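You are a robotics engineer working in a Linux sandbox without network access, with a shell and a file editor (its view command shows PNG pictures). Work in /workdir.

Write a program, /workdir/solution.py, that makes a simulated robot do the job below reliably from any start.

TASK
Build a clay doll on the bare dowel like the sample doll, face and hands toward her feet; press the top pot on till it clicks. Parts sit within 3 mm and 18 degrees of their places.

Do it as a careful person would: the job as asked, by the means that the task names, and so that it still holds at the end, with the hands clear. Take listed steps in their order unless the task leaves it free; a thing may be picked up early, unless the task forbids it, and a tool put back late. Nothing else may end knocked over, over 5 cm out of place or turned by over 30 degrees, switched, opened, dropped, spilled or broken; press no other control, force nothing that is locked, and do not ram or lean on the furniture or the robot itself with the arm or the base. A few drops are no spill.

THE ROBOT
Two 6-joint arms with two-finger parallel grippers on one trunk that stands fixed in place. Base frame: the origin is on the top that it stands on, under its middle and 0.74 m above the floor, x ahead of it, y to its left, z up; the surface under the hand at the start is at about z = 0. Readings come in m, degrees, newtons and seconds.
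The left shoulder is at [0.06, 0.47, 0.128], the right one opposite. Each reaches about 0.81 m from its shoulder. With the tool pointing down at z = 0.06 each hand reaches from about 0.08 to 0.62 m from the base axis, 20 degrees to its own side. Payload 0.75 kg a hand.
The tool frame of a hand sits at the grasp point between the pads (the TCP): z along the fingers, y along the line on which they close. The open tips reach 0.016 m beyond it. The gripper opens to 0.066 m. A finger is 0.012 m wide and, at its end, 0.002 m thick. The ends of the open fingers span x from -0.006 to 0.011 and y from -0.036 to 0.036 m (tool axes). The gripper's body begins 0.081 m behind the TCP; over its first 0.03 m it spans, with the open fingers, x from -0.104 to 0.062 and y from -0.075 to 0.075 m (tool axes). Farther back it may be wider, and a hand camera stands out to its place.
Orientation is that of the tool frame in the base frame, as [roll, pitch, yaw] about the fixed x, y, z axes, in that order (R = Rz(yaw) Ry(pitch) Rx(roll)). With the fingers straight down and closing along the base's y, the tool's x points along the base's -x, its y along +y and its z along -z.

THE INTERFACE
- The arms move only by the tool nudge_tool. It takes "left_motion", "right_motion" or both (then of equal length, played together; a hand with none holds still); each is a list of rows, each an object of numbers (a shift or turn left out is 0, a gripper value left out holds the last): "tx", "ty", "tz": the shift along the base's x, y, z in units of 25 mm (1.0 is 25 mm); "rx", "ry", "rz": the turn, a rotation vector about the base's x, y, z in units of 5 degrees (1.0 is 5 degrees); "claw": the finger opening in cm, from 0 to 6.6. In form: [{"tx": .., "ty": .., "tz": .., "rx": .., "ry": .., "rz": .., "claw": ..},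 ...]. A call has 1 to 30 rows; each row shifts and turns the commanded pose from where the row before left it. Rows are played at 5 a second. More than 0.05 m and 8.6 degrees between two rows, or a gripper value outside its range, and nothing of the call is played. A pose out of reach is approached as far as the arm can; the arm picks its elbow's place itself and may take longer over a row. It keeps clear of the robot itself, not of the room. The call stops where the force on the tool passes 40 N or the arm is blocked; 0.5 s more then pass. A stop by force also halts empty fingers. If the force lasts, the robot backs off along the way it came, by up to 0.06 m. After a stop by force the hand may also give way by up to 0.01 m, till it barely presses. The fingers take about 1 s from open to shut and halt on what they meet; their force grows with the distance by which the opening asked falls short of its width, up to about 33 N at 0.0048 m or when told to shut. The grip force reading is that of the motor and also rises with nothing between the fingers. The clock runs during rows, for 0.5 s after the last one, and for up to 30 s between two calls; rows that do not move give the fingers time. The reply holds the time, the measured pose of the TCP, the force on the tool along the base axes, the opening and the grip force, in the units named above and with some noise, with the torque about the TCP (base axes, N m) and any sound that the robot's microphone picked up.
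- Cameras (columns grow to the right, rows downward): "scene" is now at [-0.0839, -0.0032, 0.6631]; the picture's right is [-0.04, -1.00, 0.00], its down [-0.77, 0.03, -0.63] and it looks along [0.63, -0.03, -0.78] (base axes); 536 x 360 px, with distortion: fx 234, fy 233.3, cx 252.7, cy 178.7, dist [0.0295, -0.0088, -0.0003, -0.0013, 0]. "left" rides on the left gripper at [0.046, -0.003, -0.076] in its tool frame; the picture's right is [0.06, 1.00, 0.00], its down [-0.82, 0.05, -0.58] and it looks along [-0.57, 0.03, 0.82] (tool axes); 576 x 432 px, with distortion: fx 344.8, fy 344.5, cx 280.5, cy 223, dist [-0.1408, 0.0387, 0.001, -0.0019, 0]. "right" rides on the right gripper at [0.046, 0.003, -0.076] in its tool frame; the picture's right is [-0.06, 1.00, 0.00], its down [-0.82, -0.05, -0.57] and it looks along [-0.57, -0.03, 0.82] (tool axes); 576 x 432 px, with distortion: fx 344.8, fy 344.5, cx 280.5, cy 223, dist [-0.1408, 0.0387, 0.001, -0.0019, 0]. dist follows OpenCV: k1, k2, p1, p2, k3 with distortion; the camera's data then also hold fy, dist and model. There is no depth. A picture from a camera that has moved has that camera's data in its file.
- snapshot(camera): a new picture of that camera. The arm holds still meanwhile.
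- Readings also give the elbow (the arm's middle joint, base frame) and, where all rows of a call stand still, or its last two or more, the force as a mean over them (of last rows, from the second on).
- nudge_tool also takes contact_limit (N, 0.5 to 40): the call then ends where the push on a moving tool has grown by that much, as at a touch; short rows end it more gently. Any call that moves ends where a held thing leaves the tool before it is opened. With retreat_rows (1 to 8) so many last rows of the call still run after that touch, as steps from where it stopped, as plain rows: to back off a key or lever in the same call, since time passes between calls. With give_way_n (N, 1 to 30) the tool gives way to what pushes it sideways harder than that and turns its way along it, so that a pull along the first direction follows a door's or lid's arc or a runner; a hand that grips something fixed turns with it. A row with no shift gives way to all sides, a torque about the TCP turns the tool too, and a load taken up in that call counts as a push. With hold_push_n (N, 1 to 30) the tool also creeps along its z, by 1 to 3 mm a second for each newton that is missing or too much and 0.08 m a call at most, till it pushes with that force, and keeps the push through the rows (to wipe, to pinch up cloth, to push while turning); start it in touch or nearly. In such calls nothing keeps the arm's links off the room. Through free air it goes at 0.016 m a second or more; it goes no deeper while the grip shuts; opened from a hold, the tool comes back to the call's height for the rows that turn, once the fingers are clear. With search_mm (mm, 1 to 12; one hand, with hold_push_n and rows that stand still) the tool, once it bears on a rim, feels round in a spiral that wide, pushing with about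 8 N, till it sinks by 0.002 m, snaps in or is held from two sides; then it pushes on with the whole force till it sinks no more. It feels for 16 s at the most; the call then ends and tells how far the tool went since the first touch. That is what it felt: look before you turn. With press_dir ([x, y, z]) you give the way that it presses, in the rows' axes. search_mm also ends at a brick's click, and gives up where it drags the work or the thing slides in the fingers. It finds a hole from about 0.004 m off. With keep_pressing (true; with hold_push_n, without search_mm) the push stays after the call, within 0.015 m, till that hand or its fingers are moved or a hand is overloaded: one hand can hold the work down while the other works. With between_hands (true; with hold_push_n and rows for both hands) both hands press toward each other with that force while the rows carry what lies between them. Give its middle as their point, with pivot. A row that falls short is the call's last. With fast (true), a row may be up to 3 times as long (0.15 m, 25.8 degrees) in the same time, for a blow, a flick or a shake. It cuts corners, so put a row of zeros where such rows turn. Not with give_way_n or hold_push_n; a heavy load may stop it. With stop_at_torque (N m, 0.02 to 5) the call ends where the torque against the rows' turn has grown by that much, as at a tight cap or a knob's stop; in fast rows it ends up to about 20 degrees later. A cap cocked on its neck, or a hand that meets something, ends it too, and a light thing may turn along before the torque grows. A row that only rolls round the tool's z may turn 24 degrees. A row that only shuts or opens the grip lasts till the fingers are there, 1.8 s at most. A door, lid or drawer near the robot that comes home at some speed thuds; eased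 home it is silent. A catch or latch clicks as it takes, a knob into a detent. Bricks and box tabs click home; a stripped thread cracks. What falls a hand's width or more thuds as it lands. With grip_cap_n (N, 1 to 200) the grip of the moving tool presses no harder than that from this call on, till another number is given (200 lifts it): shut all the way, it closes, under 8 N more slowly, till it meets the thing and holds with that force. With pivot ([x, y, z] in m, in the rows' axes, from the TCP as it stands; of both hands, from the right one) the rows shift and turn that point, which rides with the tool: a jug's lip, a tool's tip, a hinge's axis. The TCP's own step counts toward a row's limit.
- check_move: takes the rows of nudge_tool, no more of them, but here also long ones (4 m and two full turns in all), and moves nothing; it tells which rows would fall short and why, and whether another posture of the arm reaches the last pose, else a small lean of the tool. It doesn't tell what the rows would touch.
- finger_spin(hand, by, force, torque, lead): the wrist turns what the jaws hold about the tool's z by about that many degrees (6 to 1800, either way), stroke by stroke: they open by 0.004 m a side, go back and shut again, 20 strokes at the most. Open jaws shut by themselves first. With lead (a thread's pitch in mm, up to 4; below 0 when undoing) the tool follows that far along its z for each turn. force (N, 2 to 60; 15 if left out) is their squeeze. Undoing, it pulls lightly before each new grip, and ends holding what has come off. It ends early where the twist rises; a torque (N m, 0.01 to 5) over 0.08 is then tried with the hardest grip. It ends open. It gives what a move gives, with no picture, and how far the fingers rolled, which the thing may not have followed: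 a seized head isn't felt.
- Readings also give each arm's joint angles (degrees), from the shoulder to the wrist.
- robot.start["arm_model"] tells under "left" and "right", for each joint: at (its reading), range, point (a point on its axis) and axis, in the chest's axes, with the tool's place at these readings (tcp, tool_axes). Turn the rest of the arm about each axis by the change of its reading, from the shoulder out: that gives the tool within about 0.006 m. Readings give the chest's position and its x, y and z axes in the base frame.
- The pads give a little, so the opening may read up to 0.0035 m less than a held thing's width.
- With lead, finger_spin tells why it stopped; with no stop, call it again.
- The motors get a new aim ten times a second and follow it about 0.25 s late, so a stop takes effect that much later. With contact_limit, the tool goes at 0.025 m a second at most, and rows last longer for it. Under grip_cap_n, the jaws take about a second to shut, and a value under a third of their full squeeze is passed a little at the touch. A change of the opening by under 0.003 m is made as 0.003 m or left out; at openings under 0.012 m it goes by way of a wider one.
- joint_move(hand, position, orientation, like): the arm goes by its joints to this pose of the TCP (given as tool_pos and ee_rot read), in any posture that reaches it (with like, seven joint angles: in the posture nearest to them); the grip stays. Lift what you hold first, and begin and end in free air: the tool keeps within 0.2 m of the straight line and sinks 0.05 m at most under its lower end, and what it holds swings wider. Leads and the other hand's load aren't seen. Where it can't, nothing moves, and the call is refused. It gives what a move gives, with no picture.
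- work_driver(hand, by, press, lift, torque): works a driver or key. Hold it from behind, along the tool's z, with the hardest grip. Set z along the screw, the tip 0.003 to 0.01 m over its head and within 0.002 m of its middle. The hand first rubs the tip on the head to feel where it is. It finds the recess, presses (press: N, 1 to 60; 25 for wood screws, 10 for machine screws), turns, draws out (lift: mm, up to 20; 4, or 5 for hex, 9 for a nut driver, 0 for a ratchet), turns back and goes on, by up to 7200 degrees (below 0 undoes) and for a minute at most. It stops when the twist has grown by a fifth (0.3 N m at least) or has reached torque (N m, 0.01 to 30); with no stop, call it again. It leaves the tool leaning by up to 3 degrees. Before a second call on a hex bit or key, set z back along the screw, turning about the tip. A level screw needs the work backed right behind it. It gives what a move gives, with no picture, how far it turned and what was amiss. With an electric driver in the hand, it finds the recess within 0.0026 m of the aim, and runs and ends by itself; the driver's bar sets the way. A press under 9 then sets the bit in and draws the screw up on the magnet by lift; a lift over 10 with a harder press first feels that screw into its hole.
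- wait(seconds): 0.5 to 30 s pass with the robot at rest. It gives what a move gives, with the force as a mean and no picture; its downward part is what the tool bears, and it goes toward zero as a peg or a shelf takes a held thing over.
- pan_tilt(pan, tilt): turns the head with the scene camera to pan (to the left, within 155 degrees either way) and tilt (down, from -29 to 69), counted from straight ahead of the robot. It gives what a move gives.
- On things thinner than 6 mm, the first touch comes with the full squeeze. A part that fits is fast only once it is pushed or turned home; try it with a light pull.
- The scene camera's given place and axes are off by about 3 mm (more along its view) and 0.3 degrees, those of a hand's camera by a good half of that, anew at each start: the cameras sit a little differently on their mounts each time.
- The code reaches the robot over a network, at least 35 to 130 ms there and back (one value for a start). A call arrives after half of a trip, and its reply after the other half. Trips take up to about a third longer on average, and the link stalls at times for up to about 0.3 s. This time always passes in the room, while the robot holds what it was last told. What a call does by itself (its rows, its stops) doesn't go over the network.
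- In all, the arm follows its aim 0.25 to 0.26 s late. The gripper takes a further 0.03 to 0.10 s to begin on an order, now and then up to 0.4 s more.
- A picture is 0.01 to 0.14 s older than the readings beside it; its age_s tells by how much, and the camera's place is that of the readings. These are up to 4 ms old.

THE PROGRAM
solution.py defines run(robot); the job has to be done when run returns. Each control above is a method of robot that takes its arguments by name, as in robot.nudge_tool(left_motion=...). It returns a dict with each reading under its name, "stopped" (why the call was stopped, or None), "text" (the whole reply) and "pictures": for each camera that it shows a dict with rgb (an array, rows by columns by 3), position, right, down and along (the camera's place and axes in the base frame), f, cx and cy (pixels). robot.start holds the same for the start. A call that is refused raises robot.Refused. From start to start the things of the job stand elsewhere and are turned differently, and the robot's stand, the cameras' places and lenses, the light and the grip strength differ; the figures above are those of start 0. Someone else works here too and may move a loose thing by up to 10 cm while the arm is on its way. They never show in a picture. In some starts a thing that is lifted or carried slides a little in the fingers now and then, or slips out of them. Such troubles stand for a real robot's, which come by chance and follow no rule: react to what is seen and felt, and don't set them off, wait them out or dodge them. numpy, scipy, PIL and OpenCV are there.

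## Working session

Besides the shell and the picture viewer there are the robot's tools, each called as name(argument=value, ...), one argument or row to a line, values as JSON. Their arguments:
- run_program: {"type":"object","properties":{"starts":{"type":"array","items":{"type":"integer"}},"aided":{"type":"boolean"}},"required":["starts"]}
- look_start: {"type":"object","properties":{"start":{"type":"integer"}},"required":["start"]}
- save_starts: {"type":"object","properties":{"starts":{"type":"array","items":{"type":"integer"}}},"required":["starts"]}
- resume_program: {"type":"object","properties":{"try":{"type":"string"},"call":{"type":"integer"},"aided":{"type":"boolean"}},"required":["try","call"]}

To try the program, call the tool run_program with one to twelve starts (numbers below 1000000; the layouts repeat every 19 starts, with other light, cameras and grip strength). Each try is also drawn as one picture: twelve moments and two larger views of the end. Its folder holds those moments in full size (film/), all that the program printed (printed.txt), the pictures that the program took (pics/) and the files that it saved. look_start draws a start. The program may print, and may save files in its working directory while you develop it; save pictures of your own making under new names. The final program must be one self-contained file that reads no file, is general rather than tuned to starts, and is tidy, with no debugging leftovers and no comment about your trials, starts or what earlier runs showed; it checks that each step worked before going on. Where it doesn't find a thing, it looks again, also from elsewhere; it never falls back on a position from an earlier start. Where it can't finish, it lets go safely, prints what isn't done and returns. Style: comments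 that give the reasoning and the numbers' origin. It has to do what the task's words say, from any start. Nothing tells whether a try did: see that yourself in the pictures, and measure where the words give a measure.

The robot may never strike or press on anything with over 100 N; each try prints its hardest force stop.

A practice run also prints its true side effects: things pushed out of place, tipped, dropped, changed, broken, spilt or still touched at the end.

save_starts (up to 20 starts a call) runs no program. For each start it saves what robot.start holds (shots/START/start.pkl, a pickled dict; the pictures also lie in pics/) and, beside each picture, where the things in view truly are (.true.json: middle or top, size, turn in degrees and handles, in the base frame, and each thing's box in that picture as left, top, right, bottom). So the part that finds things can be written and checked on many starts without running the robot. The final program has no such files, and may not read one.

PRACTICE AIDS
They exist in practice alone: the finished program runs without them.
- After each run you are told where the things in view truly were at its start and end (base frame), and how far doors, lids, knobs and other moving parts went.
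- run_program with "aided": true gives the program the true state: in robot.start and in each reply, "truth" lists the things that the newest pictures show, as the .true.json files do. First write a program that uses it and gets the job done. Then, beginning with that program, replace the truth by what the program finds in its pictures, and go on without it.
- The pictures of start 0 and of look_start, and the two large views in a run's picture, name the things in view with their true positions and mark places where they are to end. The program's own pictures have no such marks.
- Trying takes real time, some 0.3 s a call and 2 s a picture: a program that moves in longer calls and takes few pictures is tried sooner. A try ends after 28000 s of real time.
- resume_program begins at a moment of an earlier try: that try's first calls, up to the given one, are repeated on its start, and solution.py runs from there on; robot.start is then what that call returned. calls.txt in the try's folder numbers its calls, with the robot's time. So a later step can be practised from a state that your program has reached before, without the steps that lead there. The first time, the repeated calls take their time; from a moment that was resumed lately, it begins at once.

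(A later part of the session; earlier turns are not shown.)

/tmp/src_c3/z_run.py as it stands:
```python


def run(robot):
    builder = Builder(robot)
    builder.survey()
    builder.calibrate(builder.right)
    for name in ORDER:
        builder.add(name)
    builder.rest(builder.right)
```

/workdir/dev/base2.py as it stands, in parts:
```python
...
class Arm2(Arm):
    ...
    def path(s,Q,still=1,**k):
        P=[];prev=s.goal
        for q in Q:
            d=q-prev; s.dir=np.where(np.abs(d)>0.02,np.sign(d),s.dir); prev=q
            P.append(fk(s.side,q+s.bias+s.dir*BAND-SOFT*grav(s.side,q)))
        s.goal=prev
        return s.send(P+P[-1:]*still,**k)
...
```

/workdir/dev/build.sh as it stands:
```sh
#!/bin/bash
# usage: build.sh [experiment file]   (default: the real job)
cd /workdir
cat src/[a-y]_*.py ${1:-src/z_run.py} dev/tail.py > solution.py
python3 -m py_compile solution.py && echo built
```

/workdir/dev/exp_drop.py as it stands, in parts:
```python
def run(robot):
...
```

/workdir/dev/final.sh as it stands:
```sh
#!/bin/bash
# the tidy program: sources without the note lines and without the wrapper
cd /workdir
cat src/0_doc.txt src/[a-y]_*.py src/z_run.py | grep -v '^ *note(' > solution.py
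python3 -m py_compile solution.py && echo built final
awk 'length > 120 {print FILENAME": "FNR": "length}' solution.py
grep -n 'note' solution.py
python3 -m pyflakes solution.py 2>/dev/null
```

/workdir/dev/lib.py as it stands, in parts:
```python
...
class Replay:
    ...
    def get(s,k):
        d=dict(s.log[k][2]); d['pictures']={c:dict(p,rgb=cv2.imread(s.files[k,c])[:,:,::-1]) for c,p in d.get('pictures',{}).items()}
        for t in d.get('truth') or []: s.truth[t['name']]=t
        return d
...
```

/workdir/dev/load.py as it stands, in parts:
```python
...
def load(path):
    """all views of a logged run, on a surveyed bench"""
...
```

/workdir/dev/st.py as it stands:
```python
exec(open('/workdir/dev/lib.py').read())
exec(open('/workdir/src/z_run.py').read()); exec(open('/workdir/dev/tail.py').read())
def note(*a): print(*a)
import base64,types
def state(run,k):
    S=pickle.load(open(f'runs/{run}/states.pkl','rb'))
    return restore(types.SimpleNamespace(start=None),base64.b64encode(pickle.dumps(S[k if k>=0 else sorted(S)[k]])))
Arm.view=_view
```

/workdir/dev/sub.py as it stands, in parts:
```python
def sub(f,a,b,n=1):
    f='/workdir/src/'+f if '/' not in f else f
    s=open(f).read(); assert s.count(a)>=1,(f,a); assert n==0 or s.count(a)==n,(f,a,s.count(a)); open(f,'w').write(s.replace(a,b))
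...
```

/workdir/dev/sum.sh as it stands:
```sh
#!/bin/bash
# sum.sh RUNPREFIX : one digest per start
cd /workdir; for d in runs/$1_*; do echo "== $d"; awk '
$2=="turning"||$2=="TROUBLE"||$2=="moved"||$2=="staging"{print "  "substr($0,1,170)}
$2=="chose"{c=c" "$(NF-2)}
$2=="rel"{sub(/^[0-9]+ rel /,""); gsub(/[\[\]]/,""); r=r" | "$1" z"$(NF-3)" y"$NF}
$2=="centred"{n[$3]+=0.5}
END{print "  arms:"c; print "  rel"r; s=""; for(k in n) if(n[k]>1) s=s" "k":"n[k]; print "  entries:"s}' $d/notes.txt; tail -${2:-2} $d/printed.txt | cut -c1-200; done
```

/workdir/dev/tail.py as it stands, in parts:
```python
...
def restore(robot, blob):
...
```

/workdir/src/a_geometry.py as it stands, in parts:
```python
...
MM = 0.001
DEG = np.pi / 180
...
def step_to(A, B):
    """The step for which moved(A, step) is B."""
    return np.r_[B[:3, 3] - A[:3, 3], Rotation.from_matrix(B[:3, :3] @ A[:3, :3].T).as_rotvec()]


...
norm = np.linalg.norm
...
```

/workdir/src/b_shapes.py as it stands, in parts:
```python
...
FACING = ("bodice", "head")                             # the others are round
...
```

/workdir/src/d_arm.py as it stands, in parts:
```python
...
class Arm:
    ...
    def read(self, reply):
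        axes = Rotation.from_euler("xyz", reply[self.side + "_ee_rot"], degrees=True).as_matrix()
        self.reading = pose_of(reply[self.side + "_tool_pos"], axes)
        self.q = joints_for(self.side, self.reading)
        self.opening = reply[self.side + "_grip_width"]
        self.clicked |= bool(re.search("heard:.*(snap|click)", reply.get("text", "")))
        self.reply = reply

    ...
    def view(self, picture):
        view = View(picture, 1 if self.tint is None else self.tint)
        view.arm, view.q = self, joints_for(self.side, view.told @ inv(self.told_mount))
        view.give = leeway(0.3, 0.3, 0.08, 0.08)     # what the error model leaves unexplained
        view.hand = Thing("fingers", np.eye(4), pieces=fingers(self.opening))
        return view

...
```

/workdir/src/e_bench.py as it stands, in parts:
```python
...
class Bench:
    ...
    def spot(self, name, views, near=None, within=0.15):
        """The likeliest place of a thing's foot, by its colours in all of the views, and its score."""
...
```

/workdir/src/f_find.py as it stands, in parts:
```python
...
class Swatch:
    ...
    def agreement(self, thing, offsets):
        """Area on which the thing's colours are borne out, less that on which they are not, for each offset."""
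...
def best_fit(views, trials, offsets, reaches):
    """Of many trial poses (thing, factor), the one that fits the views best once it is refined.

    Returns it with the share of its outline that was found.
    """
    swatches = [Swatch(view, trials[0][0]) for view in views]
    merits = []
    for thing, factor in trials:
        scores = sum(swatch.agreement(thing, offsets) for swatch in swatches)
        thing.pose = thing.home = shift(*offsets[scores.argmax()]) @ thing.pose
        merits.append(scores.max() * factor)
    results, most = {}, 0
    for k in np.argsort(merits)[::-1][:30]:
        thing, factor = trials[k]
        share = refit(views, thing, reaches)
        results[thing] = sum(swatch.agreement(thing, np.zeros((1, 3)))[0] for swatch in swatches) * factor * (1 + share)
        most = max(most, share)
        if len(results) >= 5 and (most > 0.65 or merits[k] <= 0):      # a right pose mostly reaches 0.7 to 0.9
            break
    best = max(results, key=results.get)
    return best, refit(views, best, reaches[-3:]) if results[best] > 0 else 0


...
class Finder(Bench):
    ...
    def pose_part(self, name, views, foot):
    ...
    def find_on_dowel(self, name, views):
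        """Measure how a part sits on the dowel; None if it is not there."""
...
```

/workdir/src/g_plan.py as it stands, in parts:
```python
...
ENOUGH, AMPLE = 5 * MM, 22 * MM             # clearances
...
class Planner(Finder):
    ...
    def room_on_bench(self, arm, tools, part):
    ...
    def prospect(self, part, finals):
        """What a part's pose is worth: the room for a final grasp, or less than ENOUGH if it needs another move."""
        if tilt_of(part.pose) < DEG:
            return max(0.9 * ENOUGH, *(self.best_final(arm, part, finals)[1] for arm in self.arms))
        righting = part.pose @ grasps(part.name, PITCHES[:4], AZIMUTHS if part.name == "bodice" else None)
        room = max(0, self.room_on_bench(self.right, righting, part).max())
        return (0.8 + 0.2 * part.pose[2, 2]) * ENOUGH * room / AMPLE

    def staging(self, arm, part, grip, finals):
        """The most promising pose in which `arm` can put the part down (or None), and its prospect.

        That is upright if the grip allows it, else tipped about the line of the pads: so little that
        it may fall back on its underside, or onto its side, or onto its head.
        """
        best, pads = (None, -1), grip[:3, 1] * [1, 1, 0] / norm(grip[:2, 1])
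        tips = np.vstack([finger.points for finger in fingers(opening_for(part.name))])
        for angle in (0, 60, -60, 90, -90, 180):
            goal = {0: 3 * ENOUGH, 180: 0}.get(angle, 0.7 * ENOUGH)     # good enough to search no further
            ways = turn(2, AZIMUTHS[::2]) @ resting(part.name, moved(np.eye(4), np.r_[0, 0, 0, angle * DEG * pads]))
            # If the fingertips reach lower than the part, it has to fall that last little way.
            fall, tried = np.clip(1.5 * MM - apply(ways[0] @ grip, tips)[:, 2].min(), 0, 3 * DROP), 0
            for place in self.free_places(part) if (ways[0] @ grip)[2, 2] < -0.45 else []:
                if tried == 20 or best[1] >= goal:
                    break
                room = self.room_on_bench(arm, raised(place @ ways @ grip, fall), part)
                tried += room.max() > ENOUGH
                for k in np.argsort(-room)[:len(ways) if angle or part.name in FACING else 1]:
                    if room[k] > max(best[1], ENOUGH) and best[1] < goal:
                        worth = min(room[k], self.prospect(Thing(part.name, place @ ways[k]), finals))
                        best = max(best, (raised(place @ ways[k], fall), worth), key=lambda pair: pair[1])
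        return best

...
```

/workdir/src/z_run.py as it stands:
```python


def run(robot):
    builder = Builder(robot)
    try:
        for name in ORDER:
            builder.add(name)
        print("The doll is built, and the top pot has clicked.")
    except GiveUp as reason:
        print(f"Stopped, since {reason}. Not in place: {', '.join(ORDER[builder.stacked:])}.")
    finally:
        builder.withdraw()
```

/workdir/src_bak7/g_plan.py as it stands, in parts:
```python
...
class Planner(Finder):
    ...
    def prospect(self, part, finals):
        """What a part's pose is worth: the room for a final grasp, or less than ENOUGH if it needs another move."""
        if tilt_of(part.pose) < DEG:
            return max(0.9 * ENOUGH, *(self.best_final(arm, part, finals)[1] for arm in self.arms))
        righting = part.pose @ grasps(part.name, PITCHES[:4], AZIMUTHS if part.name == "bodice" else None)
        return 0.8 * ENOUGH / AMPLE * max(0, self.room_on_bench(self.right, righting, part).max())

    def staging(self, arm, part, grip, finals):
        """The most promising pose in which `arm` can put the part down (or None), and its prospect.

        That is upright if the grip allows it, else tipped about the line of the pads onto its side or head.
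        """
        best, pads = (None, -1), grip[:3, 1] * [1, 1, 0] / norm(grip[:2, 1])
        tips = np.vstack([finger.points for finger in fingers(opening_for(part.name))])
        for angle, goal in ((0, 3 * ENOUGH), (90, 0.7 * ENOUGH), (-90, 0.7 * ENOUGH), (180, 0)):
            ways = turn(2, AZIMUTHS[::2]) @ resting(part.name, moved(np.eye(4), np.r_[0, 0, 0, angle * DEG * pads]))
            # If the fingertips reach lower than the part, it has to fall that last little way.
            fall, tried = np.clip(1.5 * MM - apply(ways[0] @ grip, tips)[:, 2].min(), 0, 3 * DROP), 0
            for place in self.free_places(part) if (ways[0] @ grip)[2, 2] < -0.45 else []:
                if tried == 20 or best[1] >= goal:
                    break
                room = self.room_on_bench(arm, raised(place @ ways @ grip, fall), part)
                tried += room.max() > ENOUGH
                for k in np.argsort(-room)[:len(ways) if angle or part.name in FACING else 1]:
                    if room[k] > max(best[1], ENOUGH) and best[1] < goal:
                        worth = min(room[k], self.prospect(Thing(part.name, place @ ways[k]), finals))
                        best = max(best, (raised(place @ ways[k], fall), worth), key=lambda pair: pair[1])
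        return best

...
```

```bash
cd /workdir && cp src_bak7/g_plan.py /tmp/g_old.py && python3 - <<'E'
import sys; sys.path.insert(0,'dev')
from sub import *
sub('g_plan.py','''        room = max(0, self.room_on_bench(self.right, righting, part).max())
        return (0.8 + 0.2 * part.pose[2, 2]) * ENOUGH * room / AMPLE
''','''        return 0.8 * ENOUGH / AMPLE * max(0, self.room_on_bench(self.right, righting, part).max())
''')
sub('g_plan.py','''        That is upright if the grip allows it, else tipped about the line of the pads: so little that
        it may fall back on its underside, or onto its side, or onto its head.
''','''        That is upright if the grip allows it, else tipped about the line of the pads onto its side or head.
''')
sub('g_plan.py','''        for angle in (0, 60, -60, 90, -90, 180):
            goal = {0: 3 * ENOUGH, 180: 0}.get(angle, 0.7 * ENOUGH)     # good enough to search no further
''','''        for angle, goal in ((0, 3 * ENOUGH), (90, 0.7 * ENOUGH), (-90, 0.7 * ENOUGH), (180, 0)):
''')
sub('f_find.py','''        results[thing] = sum(swatch.agreement(thing, np.zeros((1, 3)))[0] for swatch in swatches) * factor * (1 + share)
''','''        area = sum(swatch.agreement(thing, np.zeros((1, 3)))[0] for swatch in swatches)
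        results[thing] = area * factor * (0.3 + share)
''')
E
python3 dev/t_pose.py 036_start0 036_start4 | cut -c1-90
cat > dev/t_pose2.py <<'E'
exec(open('dev/st.py').read())
def note(*a): pass
from multiprocessing import Pool
def one(run):
    r=Replay(run); D=pickle.load(open(run+'/dump.pkl','rb')); S=pickle.load(open(run+'/states.pkl','rb')); out=[]
    for k,what,name,pose,home,vs,_ in D:
        if what not in('posed','placed') or (what=='placed' and name not in FACING) or ('106' in run and k>260): continue
        b=restore(types.SimpleNamespace(start=None),base64.b64encode(pickle.dumps(S[k]))); views=[]
        for kk,side,tint,P,things in vs:
            v=getattr(b,side).view(r.get(kk)['pictures'][side]); v.things=b.things; views.append(v)
        got=[]; globals()['note']=lambda w,n,p,sh,v: got.append(sh); t=time.time()
        if what=='posed':
            foot,s=b.spot(name,views,pose[:3,3],0.05); b.pose_part(name,views,foot); p=b.parts[name]
        else: p=b.find_on_dowel(name,views)
        d=step_to(pose,p.pose) if p else np.ones(6)
        out.append((run[5:],k,what,name,got[0],norm(d[:3])/MM,np.arccos(np.clip(pose[:3,2]@p.pose[:3,2],-1,1))/DEG if p else 99,abs(d[5])/DEG*(name in FACING),time.time()-t))
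    return out
with Pool(2) as P: res=sum(P.map(one,sorted(glob.glob(sys.argv[1]))),[])
print(len(res),'mean time %.1f'%np.mean([x[-1] for x in res]))
for x in res:
    if x[4]<0.55 or x[5]>1.5 or x[6]>3 or x[7]>4: print(*x[:4],np.round(x[4:],2))
E
python3 dev/t_pose2.py 'runs/03[45]_start*'
```

```text
036_start0 595 small pot true 108 old 105 new 105 share 0.65  1.6s 
036_start0 621 small pot true 180 old 0 new 0 share 0.42  1.8s 
036_start0 671 small pot true 108 old 0 new 110 share 0.88  0.5s 
036_start4 620 large pot true 116 old 0 new 116 share 0.58  2.6s 
036_start4 628 large pot true 116 old 0 new 116 share 0.60  2.9s 
036_start4 652 large pot true 116 old 0 new 116 share 0.60  2.7s 
036_start4 660 large pot true 116 old 0 new 116 share 0.63  2.6s 
036_start4 674 large pot true 116 old 0 new 116 share 0.57  2.7s 
036_start4 686 large pot true 116 old 0 new 107 share 0.49  2.6s 
036_start4 694 large pot true 116 old 0 new 113 share 0.59  2.5s 
036_start4 709 large pot true 116 old 0 new 0 share 0.36  2.7s 
036_start4 721 large pot true 116 old 96 new 106 share 0.49  2.6s 
036_start4 748 large pot true 180 old 178 new 178 share 0.62  1.6s 
036_start4 775 large pot true 116 old 96 new 119 share 0.54  1.7s 
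036_start4 791 large pot true 116 old 101 new 118 share 0.96  0.6s 
366 mean time 1.3
035_start100 87 posed frill [0.54 0.   0.   0.   2.35]
035_start105 155 posed bodice [0.49 0.   0.   0.   2.05]
```

```bash
cd /workdir && dev/final.sh; python3 dev/unused.py; dev/build.sh
```

```text
built final
built
```

run_program(
  starts=[112,113,114,115,116,117,118,119,120,121,122,123],
)

```text
start 112: the program ran to its end; ended at 925 s after 610 calls; force stops 0; side effects: none; picture: runs/037_start112/film.png
truly, at the start (base frame, m): doll skirt middle [0.442, -0.148, 0.022], turned 47.0 degrees; doll frill middle [0.353, 0.123, 0.023], turned -149.0 degrees; doll bodice middle [0.281, -0.2, 0.027], turned -35.0 degrees; doll necklace middle [0.331, -0.106, 0.014], turned -2.0 degrees; doll head middle [0.47, 0.097, 0.018], turned 34.0 degrees; pot pad middle [0.092, -0.12, 0.005], turned 86.0 degrees; large water pot middle [0.397, -0.045, 0.025], turned -87.0 degrees; small water pot middle [0.469, -0.04, 0.013], turned 113.0 degrees; doll stand middle [0.285, -0.02, 0.115], turned 90.0 degrees; sample doll middle [0.288, 0.215, 0.122], turned 90.0 degrees; narrow project board middle [0.325, -0.02, 0.005], turned 90.0 degrees
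truly, at the end (base frame, m): doll skirt middle [0.284, -0.042, 0.042], turned 72.0 degrees; doll frill middle [0.285, -0.041, 0.073], turned 141.0 degrees; doll bodice middle [0.29, -0.039, 0.105], turned 115.0 degrees; doll necklace middle [0.285, -0.041, 0.127], turned -91.0 degrees; doll head middle [0.279, -0.044, 0.15], turned 115.0 degrees; large water pot middle [0.284, -0.041, 0.193], turned 175.0 degrees; small water pot middle [0.284, -0.041, 0.222], turned 150.0 degrees; sample doll middle [0.288, 0.215, 0.122], turned 90.0 degrees
Trying again, since the dowel is not where it was.
The doll is built, and the top pot has clicked.
calls 611 cpu 78

start 113: the program ran to its end; ended at 797 s after 518 calls; force stops 0; side effects: none; picture: runs/037_start113/film.png
truly, at the start (base frame, m): doll skirt middle [0.365, -0.207, 0.017], turned 171.0 degrees; doll frill middle [0.164, 0.092, 0.023], turned -41.0 degrees; doll bodice middle [0.14, -0.303, 0.027], turned -40.0 degrees; doll necklace middle [0.283, 0.011, 0.014], turned -99.0 degrees; doll head middle [0.047, -0.111, 0.018], turned -87.0 degrees; pot pad middle [0.386, -0.051, 0.005], turned -118.0 degrees; large water pot middle [0.219, -0.113, 0.025], turned 164.0 degrees; small water pot middle [0.365, -0.108, 0.013], turned -105.0 degrees; sample doll middle [0.188, 0.215, 0.122], turned 90.0 degrees
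truly, at the end (base frame, m): doll skirt middle [0.183, -0.022, 0.042], turned 45.0 degrees; doll frill middle [0.183, -0.022, 0.073], turned -68.0 degrees; doll bodice middle [0.19, -0.022, 0.105], turned 92.0 degrees; doll head middle [0.177, -0.023, 0.15], turned 98.0 degrees; large water pot middle [0.183, -0.022, 0.193], turned 137.0 degrees; small water pot middle [0.183, -0.022, 0.222], turned -171.0 degrees; sample doll middle [0.187, 0.215, 0.122], turned 90.0 degrees
The doll is built, and the top pot has clicked.
calls 519 cpu 79

start 114: the program ran to its end; ended at 846 s after 577 calls; force stops 0; side effects: none; picture: runs/037_start114/film.png
truly, at the start (base frame, m): doll skirt middle [0.274, -0.205, 0.025], turned -47.0 degrees; doll frill middle [0.297, 0.135, 0.023], turned 88.0 degrees; doll bodice middle [0.517, 0.035, 0.018], turned -155.0 degrees; doll necklace middle [0.425, -0.07, 0.014], turned 90.0 degrees; doll head middle [0.515, -0.067, 0.018], turned 49.0 degrees; pot pad middle [0.4, 0.136, 0.014], turned 106.0 degrees; large water pot middle [0.315, -0.06, 0.025], turned 28.0 degrees; small water pot middle [0.526, -0.17, 0.013], turned 158.0 degrees; sample doll middle [0.338, 0.265, 0.122], turned 90.0 degrees; doll stand middle [0.335, 0.03, 0.115], turned 90.0 degrees; narrow project board middle [0.375, 0.03, 0.005], turned 90.0 degrees
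truly, at the end (base frame, m): doll skirt middle [0.334, 0.035, 0.042], turned 141.0 degrees; doll frill middle [0.334, 0.035, 0.073], turned 163.0 degrees; doll bodice middle [0.34, 0.035, 0.105], turned 91.0 degrees; doll necklace middle [0.333, 0.035, 0.127], turned 132.0 degrees; doll head middle [0.327, 0.035, 0.15], turned 90.0 degrees; pot pad middle [0.333, 0.035, 0.172], turned -45.0 degrees; large water pot middle [0.334, 0.035, 0.193], turned -8.0 degrees; small water pot middle [0.334, 0.035, 0.222], turned -74.0 degrees; sample doll middle [0.337, 0.265, 0.122], turned 90.0 degrees
The doll is built, and the top pot has clicked.
calls 578 cpu 70

start 115: the program ran to its end; ended at 784 s after 540 calls; force stops 0; side effects: none; picture: runs/037_start115/film.png
truly, at the start (base frame, m): doll skirt middle [0.397, -0.115, 0.022], turned 69.0 degrees; doll frill middle [0.357, 0.232, 0.023], turned 121.0 degrees; doll bodice middle [0.365, -0.199, 0.027], turned 116.0 degrees; doll necklace middle [0.155, 0.007, 0.005], turned -85.0 degrees; doll head middle [0.262, 0.128, 0.027], turned 33.0 degrees; pot pad middle [0.405, 0.042, 0.005], turned -69.0 degrees; large water pot middle [0.343, 0.008, 0.025], turned -77.0 degrees; small water pot middle [0.086, -0.277, 0.013], turned -113.0 degrees; sample doll middle [0.238, 0.265, 0.122], turned 90.0 degrees; doll stand middle [0.235, 0.03, 0.115], turned 90.0 degrees; narrow project board middle [0.275, 0.03, 0.005], turned 90.0 degrees
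truly, at the end (base frame, m): doll skirt middle [0.234, 0.028, 0.042], turned 110.0 degrees; doll frill middle [0.234, 0.028, 0.073], turned -112.0 degrees; doll bodice middle [0.24, 0.028, 0.105], turned 89.0 degrees; doll head middle [0.227, 0.027, 0.15], turned 97.0 degrees; large water pot middle [0.234, 0.028, 0.193], turned -93.0 degrees; small water pot middle [0.234, 0.028, 0.222], turned 137.0 degrees; sample doll middle [0.237, 0.265, 0.122], turned 90.0 degrees
The doll is built, and the top pot has clicked.
calls 541 cpu 70

start 116: the program ran to its end; ended at 932 s after 539 calls; force stops 0; side effects: none; picture: runs/037_start116/film.png
truly, at the start (base frame, m): doll skirt middle [0.132, -0.267, 0.017], turned -162.0 degrees; doll frill middle [0.102, 0.063, 0.014], turned 169.0 degrees; doll bodice middle [0.401, -0.351, 0.018], turned -42.0 degrees; doll necklace middle [0.349, -0.025, 0.014], turned 78.0 degrees; doll head middle [0.115, -0.026, 0.018], turned -1.0 degrees; pot pad middle [0.355, -0.199, 0.014], turned 176.0 degrees; large water pot middle [0.23, -0.17, 0.025], turned 90.0 degrees; small water pot middle [0.123, -0.143, 0.013], turned 33.0 degrees; sample doll middle [0.238, 0.165, 0.122], turned 90.0 degrees
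truly, at the end (base frame, m): doll skirt middle [0.239, -0.071, 0.042], turned -137.0 degrees; doll frill middle [0.239, -0.071, 0.073], turned -128.0 degrees; doll bodice middle [0.245, -0.07, 0.105], turned 92.0 degrees; doll head middle [0.233, -0.071, 0.15], turned 92.0 degrees; large water pot middle [0.239, -0.07, 0.193], turned 127.0 degrees; small water pot middle [0.239, -0.07, 0.222], turned 124.0 degrees; sample doll middle [0.238, 0.165, 0.122], turned 90.0 degrees
Trying again, since no free way for the left arm.
The doll is built, and the top pot has clicked.
calls 540 cpu 124

start 117: the program ran to its end; ended at 742 s after 508 calls; force stops 0; side effects: none; picture: runs/037_start117/film.png
truly, at the start (base frame, m): doll skirt middle [0.106, -0.061, 0.017], turned -78.0 degrees; doll frill middle [0.279, -0.139, 0.023], turned 156.0 degrees; doll bodice middle [0.077, -0.165, 0.018], turned -180.0 degrees; doll necklace middle [0.348, -0.011, 0.014], turned 148.0 degrees; doll head middle [0.263, -0.218, 0.027], turned -47.0 degrees; pot pad middle [0.14, -0.188, 0.005], turned 126.0 degrees; large water pot middle [0.355, -0.126, 0.025], turned 159.0 degrees; small water pot middle [0.415, -0.282, 0.013], turned -70.0 degrees; sample doll middle [0.238, 0.215, 0.122], turned 90.0 degrees
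truly, at the end (base frame, m): doll skirt middle [0.234, -0.024, 0.042], turned 172.0 degrees; doll frill middle [0.235, -0.024, 0.073], turned -84.0 degrees; doll bodice middle [0.241, -0.024, 0.105], turned 87.0 degrees; doll head middle [0.229, -0.023, 0.15], turned 85.0 degrees; large water pot middle [0.235, -0.023, 0.193], turned 59.0 degrees; small water pot middle [0.235, -0.023, 0.222], turned 31.0 degrees; sample doll middle [0.237, 0.214, 0.122], turned 90.0 degrees
The doll is built, and the top pot has clicked.
calls 509 cpu 63

start 118: the program ran to its end; ended at 706 s after 514 calls; force stops 0; side effects: none; picture: runs/037_start118/film.png
truly, at the start (base frame, m): doll skirt middle [0.259, -0.165, 0.022], turned 62.0 degrees; doll frill middle [0.527, -0.116, 0.014], turned 168.0 degrees; doll bodice middle [0.407, -0.151, 0.027], turned 32.0 degrees; doll necklace middle [0.292, -0.073, 0.014], turned 135.0 degrees; doll head middle [0.228, 0.062, 0.018], turned 130.0 degrees; pot pad middle [0.525, -0.187, 0.005], turned -138.0 degrees; large water pot middle [0.361, -0.063, 0.025], turned -93.0 degrees; small water pot middle [0.165, -0.152, 0.013], turned 104.0 degrees; doll stand middle [0.335, 0.03, 0.115], turned 90.0 degrees; narrow project board middle [0.375, 0.03, 0.005], turned 90.0 degrees; sample doll middle [0.338, 0.265, 0.122], turned 90.0 degrees
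truly, at the end (base frame, m): doll skirt middle [0.335, 0.027, 0.042], turned -58.0 degrees; doll frill middle [0.334, 0.028, 0.073], turned 92.0 degrees; doll bodice middle [0.341, 0.027, 0.105], turned 88.0 degrees; doll necklace middle [0.334, 0.028, 0.127], turned -148.0 degrees; doll head middle [0.328, 0.028, 0.15], turned 88.0 degrees; pot pad middle [0.334, 0.027, 0.172], turned -125.0 degrees; large water pot middle [0.335, 0.028, 0.193], turned -112.0 degrees; small water pot middle [0.335, 0.028, 0.222], turned -136.0 degrees; sample doll middle [0.337, 0.265, 0.122], turned 90.0 degrees
The doll is built, and the top pot has clicked.
calls 515 cpu 62

start 119: the program ran to its end; ended at 881 s after 577 calls; force stops 0; side effects: none; picture: runs/037_start119/film.png
truly, at the start (base frame, m): doll skirt middle [0.327, 0.08, 0.025], turned -169.0 degrees; doll frill middle [0.042, 0.123, 0.014], turned -150.0 degrees; doll bodice middle [0.285, -0.251, 0.027], turned -145.0 degrees; doll necklace middle [0.275, -0.07, 0.014], turned 90.0 degrees; doll head middle [0.305, 0.187, 0.027], turned 51.0 degrees; pot pad middle [0.37, -0.009, 0.005], turned -117.0 degrees; large water pot middle [0.18, -0.07, 0.025], turned 90.0 degrees; small water pot middle [0.212, -0.132, 0.022], turned -7.0 degrees; sample doll middle [0.188, 0.265, 0.122], turned 90.0 degrees; narrow project board middle [0.225, 0.03, 0.005], turned 90.0 degrees; doll stand middle [0.185, 0.03, 0.115], turned 90.0 degrees
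truly, at the end (base frame, m): doll skirt middle [0.185, 0.031, 0.042], turned 131.0 degrees; doll frill middle [0.186, 0.03, 0.073], turned -119.0 degrees; doll bodice middle [0.192, 0.03, 0.105], turned 93.0 degrees; doll head middle [0.179, 0.031, 0.15], turned 84.0 degrees; pot pad middle [0.186, 0.031, 0.172], turned -36.0 degrees; large water pot middle [0.186, 0.031, 0.193], turned 37.0 degrees; small water pot middle [0.186, 0.03, 0.222], turned -74.0 degrees; sample doll middle [0.188, 0.265, 0.122], turned 90.0 degrees
Trying again, since the skirt is no longer where it was.
The doll is built, and the top pot has clicked.
calls 578 cpu 80

start 120: the program ran to its end; ended at 954 s after 627 calls; force stops 0; side effects: none; picture: runs/037_start120/film.png
truly, at the start (base frame, m): doll skirt middle [0.242, -0.253, 0.017], turned 13.0 degrees; doll frill middle [0.46, 0.204, 0.023], turned -123.0 degrees; doll bodice middle [0.499, -0.206, 0.02], turned -54.0 degrees; doll necklace middle [0.427, 0.0, 0.014], turned -74.0 degrees; doll head middle [0.5, -0.095, 0.018], turned -15.0 degrees; pot pad middle [0.521, -0.01, 0.005], turned 102.0 degrees; large water pot middle [0.351, -0.074, 0.025], turned -53.0 degrees; small water pot middle [0.346, -0.218, 0.022], turned -2.0 degrees; doll stand middle [0.335, 0.03, 0.115], turned 90.0 degrees; narrow project board middle [0.375, 0.03, 0.005], turned 90.0 degrees; sample doll middle [0.337, 0.265, 0.122], turned 90.0 degrees
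truly, at the end (base frame, m): doll skirt middle [0.335, 0.029, 0.042], turned 61.0 degrees; doll frill middle [0.334, 0.028, 0.073], turned -13.0 degrees; doll bodice middle [0.34, 0.027, 0.105], turned 85.0 degrees; doll head middle [0.328, 0.028, 0.15], turned 88.0 degrees; pot pad middle [0.334, 0.028, 0.172], turned 132.0 degrees; large water pot middle [0.335, 0.028, 0.193], turned -11.0 degrees; small water pot middle [0.334, 0.028, 0.222], turned 167.0 degrees; sample doll middle [0.337, 0.265, 0.122], turned 90.0 degrees
Trying again, since the bodice is not in the hand as it should be.
Trying again, since the small pot is no longer where it was.
The doll is built, and the top pot has clicked.
calls 628 cpu 79

start 121: the program ran to its end; ended at 740 s after 524 calls; force stops 0; side effects: none; picture: runs/037_start121/film.png
truly, at the start (base frame, m): doll skirt middle [0.386, -0.142, 0.023], turned 89.0 degrees; doll frill middle [0.119, 0.025, 0.014], turned 52.0 degrees; doll bodice middle [0.314, -0.238, 0.027], turned 131.0 degrees; doll necklace middle [0.34, -0.041, 0.014], turned -161.0 degrees; doll head middle [0.407, 0.112, 0.018], turned -69.0 degrees; pot pad middle [0.116, -0.124, 0.005], turned 6.0 degrees; large water pot middle [0.23, -0.07, 0.025], turned 90.0 degrees; small water pot middle [0.248, -0.14, 0.022], turned 5.0 degrees; doll stand middle [0.235, 0.03, 0.115], turned 90.0 degrees; narrow project board middle [0.275, 0.03, 0.005], turned 90.0 degrees; sample doll middle [0.238, 0.265, 0.122], turned 90.0 degrees
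truly, at the end (base frame, m): doll skirt middle [0.241, 0.027, 0.042], turned 143.0 degrees; doll frill middle [0.241, 0.027, 0.073], turned 59.0 degrees; doll bodice middle [0.247, 0.027, 0.105], turned 91.0 degrees; doll necklace middle [0.241, 0.027, 0.127], turned -173.0 degrees; doll head middle [0.234, 0.027, 0.15], turned 88.0 degrees; pot pad middle [0.241, 0.027, 0.172], turned 58.0 degrees; large water pot middle [0.241, 0.027, 0.193], turned 62.0 degrees; small water pot middle [0.24, 0.027, 0.222], turned -115.0 degrees; sample doll middle [0.238, 0.264, 0.122], turned 90.0 degrees
The doll is built, and the top pot has clicked.
calls 525 cpu 67

start 122: the program ran to its end; ended at 863 s after 577 calls; force stops 0; side effects: none; picture: runs/037_start122/film.png
truly, at the start (base frame, m): doll skirt middle [0.134, -0.14, 0.026], turned -173.0 degrees; doll frill middle [0.362, 0.112, 0.014], turned 47.0 degrees; doll bodice middle [0.022, -0.157, 0.018], turned -57.0 degrees; doll necklace middle [0.294, -0.05, 0.014], turned 180.0 degrees; doll head middle [0.253, 0.119, 0.027], turned -98.0 degrees; pot pad middle [0.373, -0.042, 0.005], turned -138.0 degrees; large water pot middle [0.085, 0.015, 0.016], turned -102.0 degrees; small water pot middle [0.251, -0.243, 0.022], turned 20.0 degrees; narrow project board middle [0.225, 0.03, 0.005], turned 90.0 degrees; doll stand middle [0.185, 0.03, 0.115], turned 90.0 degrees; sample doll middle [0.188, 0.265, 0.122], turned 90.0 degrees
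truly, at the end (base frame, m): doll skirt middle [0.186, 0.032, 0.042], turned 73.0 degrees; doll frill middle [0.186, 0.032, 0.073], turned -21.0 degrees; doll bodice middle [0.193, 0.031, 0.105], turned 90.0 degrees; doll necklace middle [0.186, 0.031, 0.127], turned 160.0 degrees; doll head middle [0.18, 0.032, 0.15], turned 85.0 degrees; large water pot middle [0.186, 0.031, 0.193], turned 151.0 degrees; small water pot middle [0.186, 0.031, 0.222], turned -95.0 degrees; sample doll middle [0.188, 0.265, 0.122], turned 90.0 degrees
The doll is built, and the top pot has clicked.
calls 578 cpu 78

start 123: the program ran to its end; ended at 805 s after 542 calls; force stops 0; side effects: none; picture: runs/037_start123/film.png
truly, at the start (base frame, m): doll skirt middle [0.117, -0.076, 0.017], turned 73.0 degrees; doll frill middle [0.432, -0.132, 0.02], turned -171.0 degrees; doll bodice middle [0.196, -0.017, 0.018], turned 91.0 degrees; doll necklace middle [0.366, -0.079, 0.014], turned 37.0 degrees; doll head middle [0.463, 0.15, 0.018], turned 43.0 degrees; pot pad middle [0.455, 0.033, 0.005], turned 21.0 degrees; large water pot middle [0.28, -0.07, 0.025], turned 90.0 degrees; small water pot middle [0.414, -0.213, 0.022], turned 92.0 degrees; sample doll middle [0.288, 0.265, 0.122], turned 90.0 degrees; doll stand middle [0.285, 0.03, 0.115], turned 90.0 degrees; narrow project board middle [0.325, 0.03, 0.005], turned 90.0 degrees
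truly, at the end (base frame, m): doll skirt middle [0.286, 0.03, 0.042], turned -87.0 degrees; doll frill middle [0.286, 0.031, 0.073], turned -37.0 degrees; doll bodice middle [0.293, 0.03, 0.105], turned 89.0 degrees; doll necklace middle [0.286, 0.03, 0.127], turned -63.0 degrees; doll head middle [0.28, 0.03, 0.15], turned 92.0 degrees; pot pad middle [0.286, 0.03, 0.172], turned -17.0 degrees; large water pot middle [0.286, 0.031, 0.193], turned 122.0 degrees; small water pot middle [0.286, 0.03, 0.222], turned -7.0 degrees; sample doll middle [0.288, 0.265, 0.122], turned 90.0 degrees
Trying again, since the pad is no longer where it was.
The doll is built, and the top pot has clicked.
calls 543 cpu 98
```

```bash
cd /workdir && dev/sum.sh 037 | head -120
```

```text
== runs/037_start112
  27 moved stand [289.3 -19.1 8.7] [277.0 62.0 9.0] 0.30
  45 staging skirt [385.0 -277.0 9.0]
  191 TROUBLE bodice the dowel is not where it was
  197 staging bodice [277.0 -187.0 9.0]
  arms: right right right right right right left right right right
  rel | skirt z1.4 y-3.3 | frill z0.8 y3.5 | bodice z0.0 y0.2 | necklace z0.5 y-6.1 | head z-0.2 y-1.6 | pad z0.4 y26.2 | large z39.6 y9.3 | large z-0.3 y1.1 | small z2.4 y9.7 | small z1.0 y6.7
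  entries:
The doll is built, and the top pot has clicked.
calls 611 cpu 78
== runs/037_start113
  arms: right left right right right right right right
  rel | skirt z0.7 y-20.2 | frill z0.4 y0.2 | bodice z-0.5 y0.0 | necklace z0.4 y-2.6 | head z-0.3 y7.5 | pad z0.3 y7.9 | large z38.5 y-3.6 | large z-0.1 y-18.0 | small z1.7 y4.3
  entries:
The doll is built, and the top pot has clicked.
calls 519 cpu 79
== runs/037_start114
  171 staging bodice [313.0 -163.0 9.0]
  arms: right right right right right right left right right
  rel | skirt z1.3 y-11.1 | frill z0.7 y3.9 | bodice z0.3 y1.0 | necklace z0.7 y2.8 | head z-0.5 y0.4 | pad z0.3 y-12.8 | large z40.3 y-2.6 | large z-0.4 y4.4 | small z1.2 y4.3
  entries:
The doll is built, and the top pot has clicked.
calls 578 cpu 70
== runs/037_start115
  arms: right left right right left right right right
  rel | skirt z1.1 y-0.8 | frill z-0.0 y-0.1 | bodice z-0.2 y1.3 | necklace z0.6 y-3.2 | head z-0.5 y6.9 | pad z0.1 y-4.4 | large z38.2 y-1.7 | large z-0.3 y2.3 | small z0.7 y-0.9
  entries:
The doll is built, and the top pot has clicked.
calls 541 cpu 70
== runs/037_start116
  28 moved stand [227.8 -67.4 8.5] [235.0 -49.0 9.0] 0.32
  44 staging skirt [304.0 -295.0 9.0]
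  132 TROUBLE frill no free way for the left arm
  arms: right right left left right right right right right right
  rel | skirt z1.1 y0.8 | frill z0.7 y7.1 | bodice z-0.2 y-0.5 | necklace z0.2 y4.1 | head z-0.7 y-0.7 | pad z0.5 y-4.0 | large z35.7 y-9.1 | large z-0.3 y7.2 | small z1.5 y-7.2
  entries:
The doll is built, and the top pot has clicked.
calls 540 cpu 124
== runs/037_start117
  arms: right right right right right right right right
  rel | skirt z0.5 y-3.0 | frill z0.7 y-8.8 | bodice z-0.3 y-0.3 | necklace z0.3 y8.7 | head z-0.2 y-7.5 | pad z0.2 y17.0 | large z36.9 y20.7 | large z-0.3 y-1.5 | small z1.7 y1.9
  entries:
The doll is built, and the top pot has clicked.
calls 509 cpu 63
== runs/037_start118
  arms: right right right right right right right right
  rel | skirt z0.8 y-1.1 | frill z1.0 y-2.8 | bodice z-0.1 y0.5 | necklace z0.3 y8.0 | head z-0.3 y-1.6 | pad z0.6 y0.5 | large z39.9 y27.9 | large z-0.2 y-7.6 | small z1.1 y3.4
  entries:
The doll is built, and the top pot has clicked.
calls 515 cpu 62
== runs/037_start119
  34 TROUBLE skirt the skirt is no longer where it was
  39 moved skirt [324.7 77.5 8.7] [382.0 113.0 0.0] 0.91
  174 staging bodice [358.0 -151.0 0.0]
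  arms: right right left right right right right right right right
  rel | skirt z1.0 y-8.9 | frill z0.2 y7.2 | bodice z-0.4 y0.2 | necklace z0.4 y-0.1 | head z-0.3 y-6.9 | pad z0.2 y17.5 | large z40.1 y-4.2 | large z-0.5 y-7.2 | small z2.7 y-5.9 | small z1.0 y-14.4
  entries:
The doll is built, and the top pot has clicked.
calls 578 cpu 80
== runs/037_start120
  181 TROUBLE bodice the bodice is not in the hand as it should be
  197 staging bodice [232.0 -150.7 19.6]
  324 staging head [241.0 -148.0 0.0]
  555 TROUBLE small pot the small pot is no longer where it was
  560 moved small pot [350.5 -214.0 9.0] [427.0 -229.0 9.0] 0.82
  arms: right left right right right right right right right right right
  rel | skirt z1.0 y-3.1 | frill z0.2 y-0.9 | bodice z0.2 y-4.4 | necklace z0.3 y-0.1 | head z-0.2 y-1.5 | pad z0.5 y-3.7 | large z40.4 y18.0 | large z-0.1 y-1.6 | small z1.4 y-0.6
  entries: frill:2
The doll is built, and the top pot has clicked.
calls 628 cpu 79
== runs/037_start121
  27 moved head [409.0 113.0 0.0] [418.0 125.0 0.0] 0.33
  arms: right right right right left right right right
  rel | skirt z1.2 y-1.0 | frill z1.2 y-3.2 | bodice z0.0 y3.6 | necklace z0.5 y-7.7 | head z-0.0 y-0.7 | pad z0.4 y-8.0 | large z39.7 y8.1 | large z0.1 y-53.9 | small z1.8 y-4.7
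  entries:
The doll is built, and the top pot has clicked.
calls 525 cpu 67
== runs/037_start122
  148 staging bodice [286.0 -154.0 9.0]
  arms: right right right right right left right right right
  rel | skirt z0.7 y-5.1 | frill z1.0 y3.4 | bodice z0.0 y0.1 | necklace z0.7 y-4.0 | head z-0.3 y-1.9 | pad z0.3 y-24.1 | large z40.9 y-3.1 | large z-0.1 y-4.8 | small z3.3 y-18.6 | small z0.9 y-4.6
  entries:
The doll is built, and the top pot has clicked.
calls 578 cpu 78
== runs/037_start123
  313 TROUBLE pad the pad is no longer where it was
  318 moved pad [458.8 34.2 0.2] [499.0 113.0 0.0] 0.92
  arms: right right right right left right left right right
  rel | skirt z1.5 y-5.3 | frill z0.7 y-5.9 | bodice z-0.0 y0.3 | necklace z0.5 y3.2 | head z-0.2 y-0.3 | pad z0.3 y2.4 | large z40.3 y-12.7 | large z-0.4 y8.0 | small z1.2 y10.2
  entries:
The doll is built, and the top pot has clicked.
calls 543 cpu 98
```

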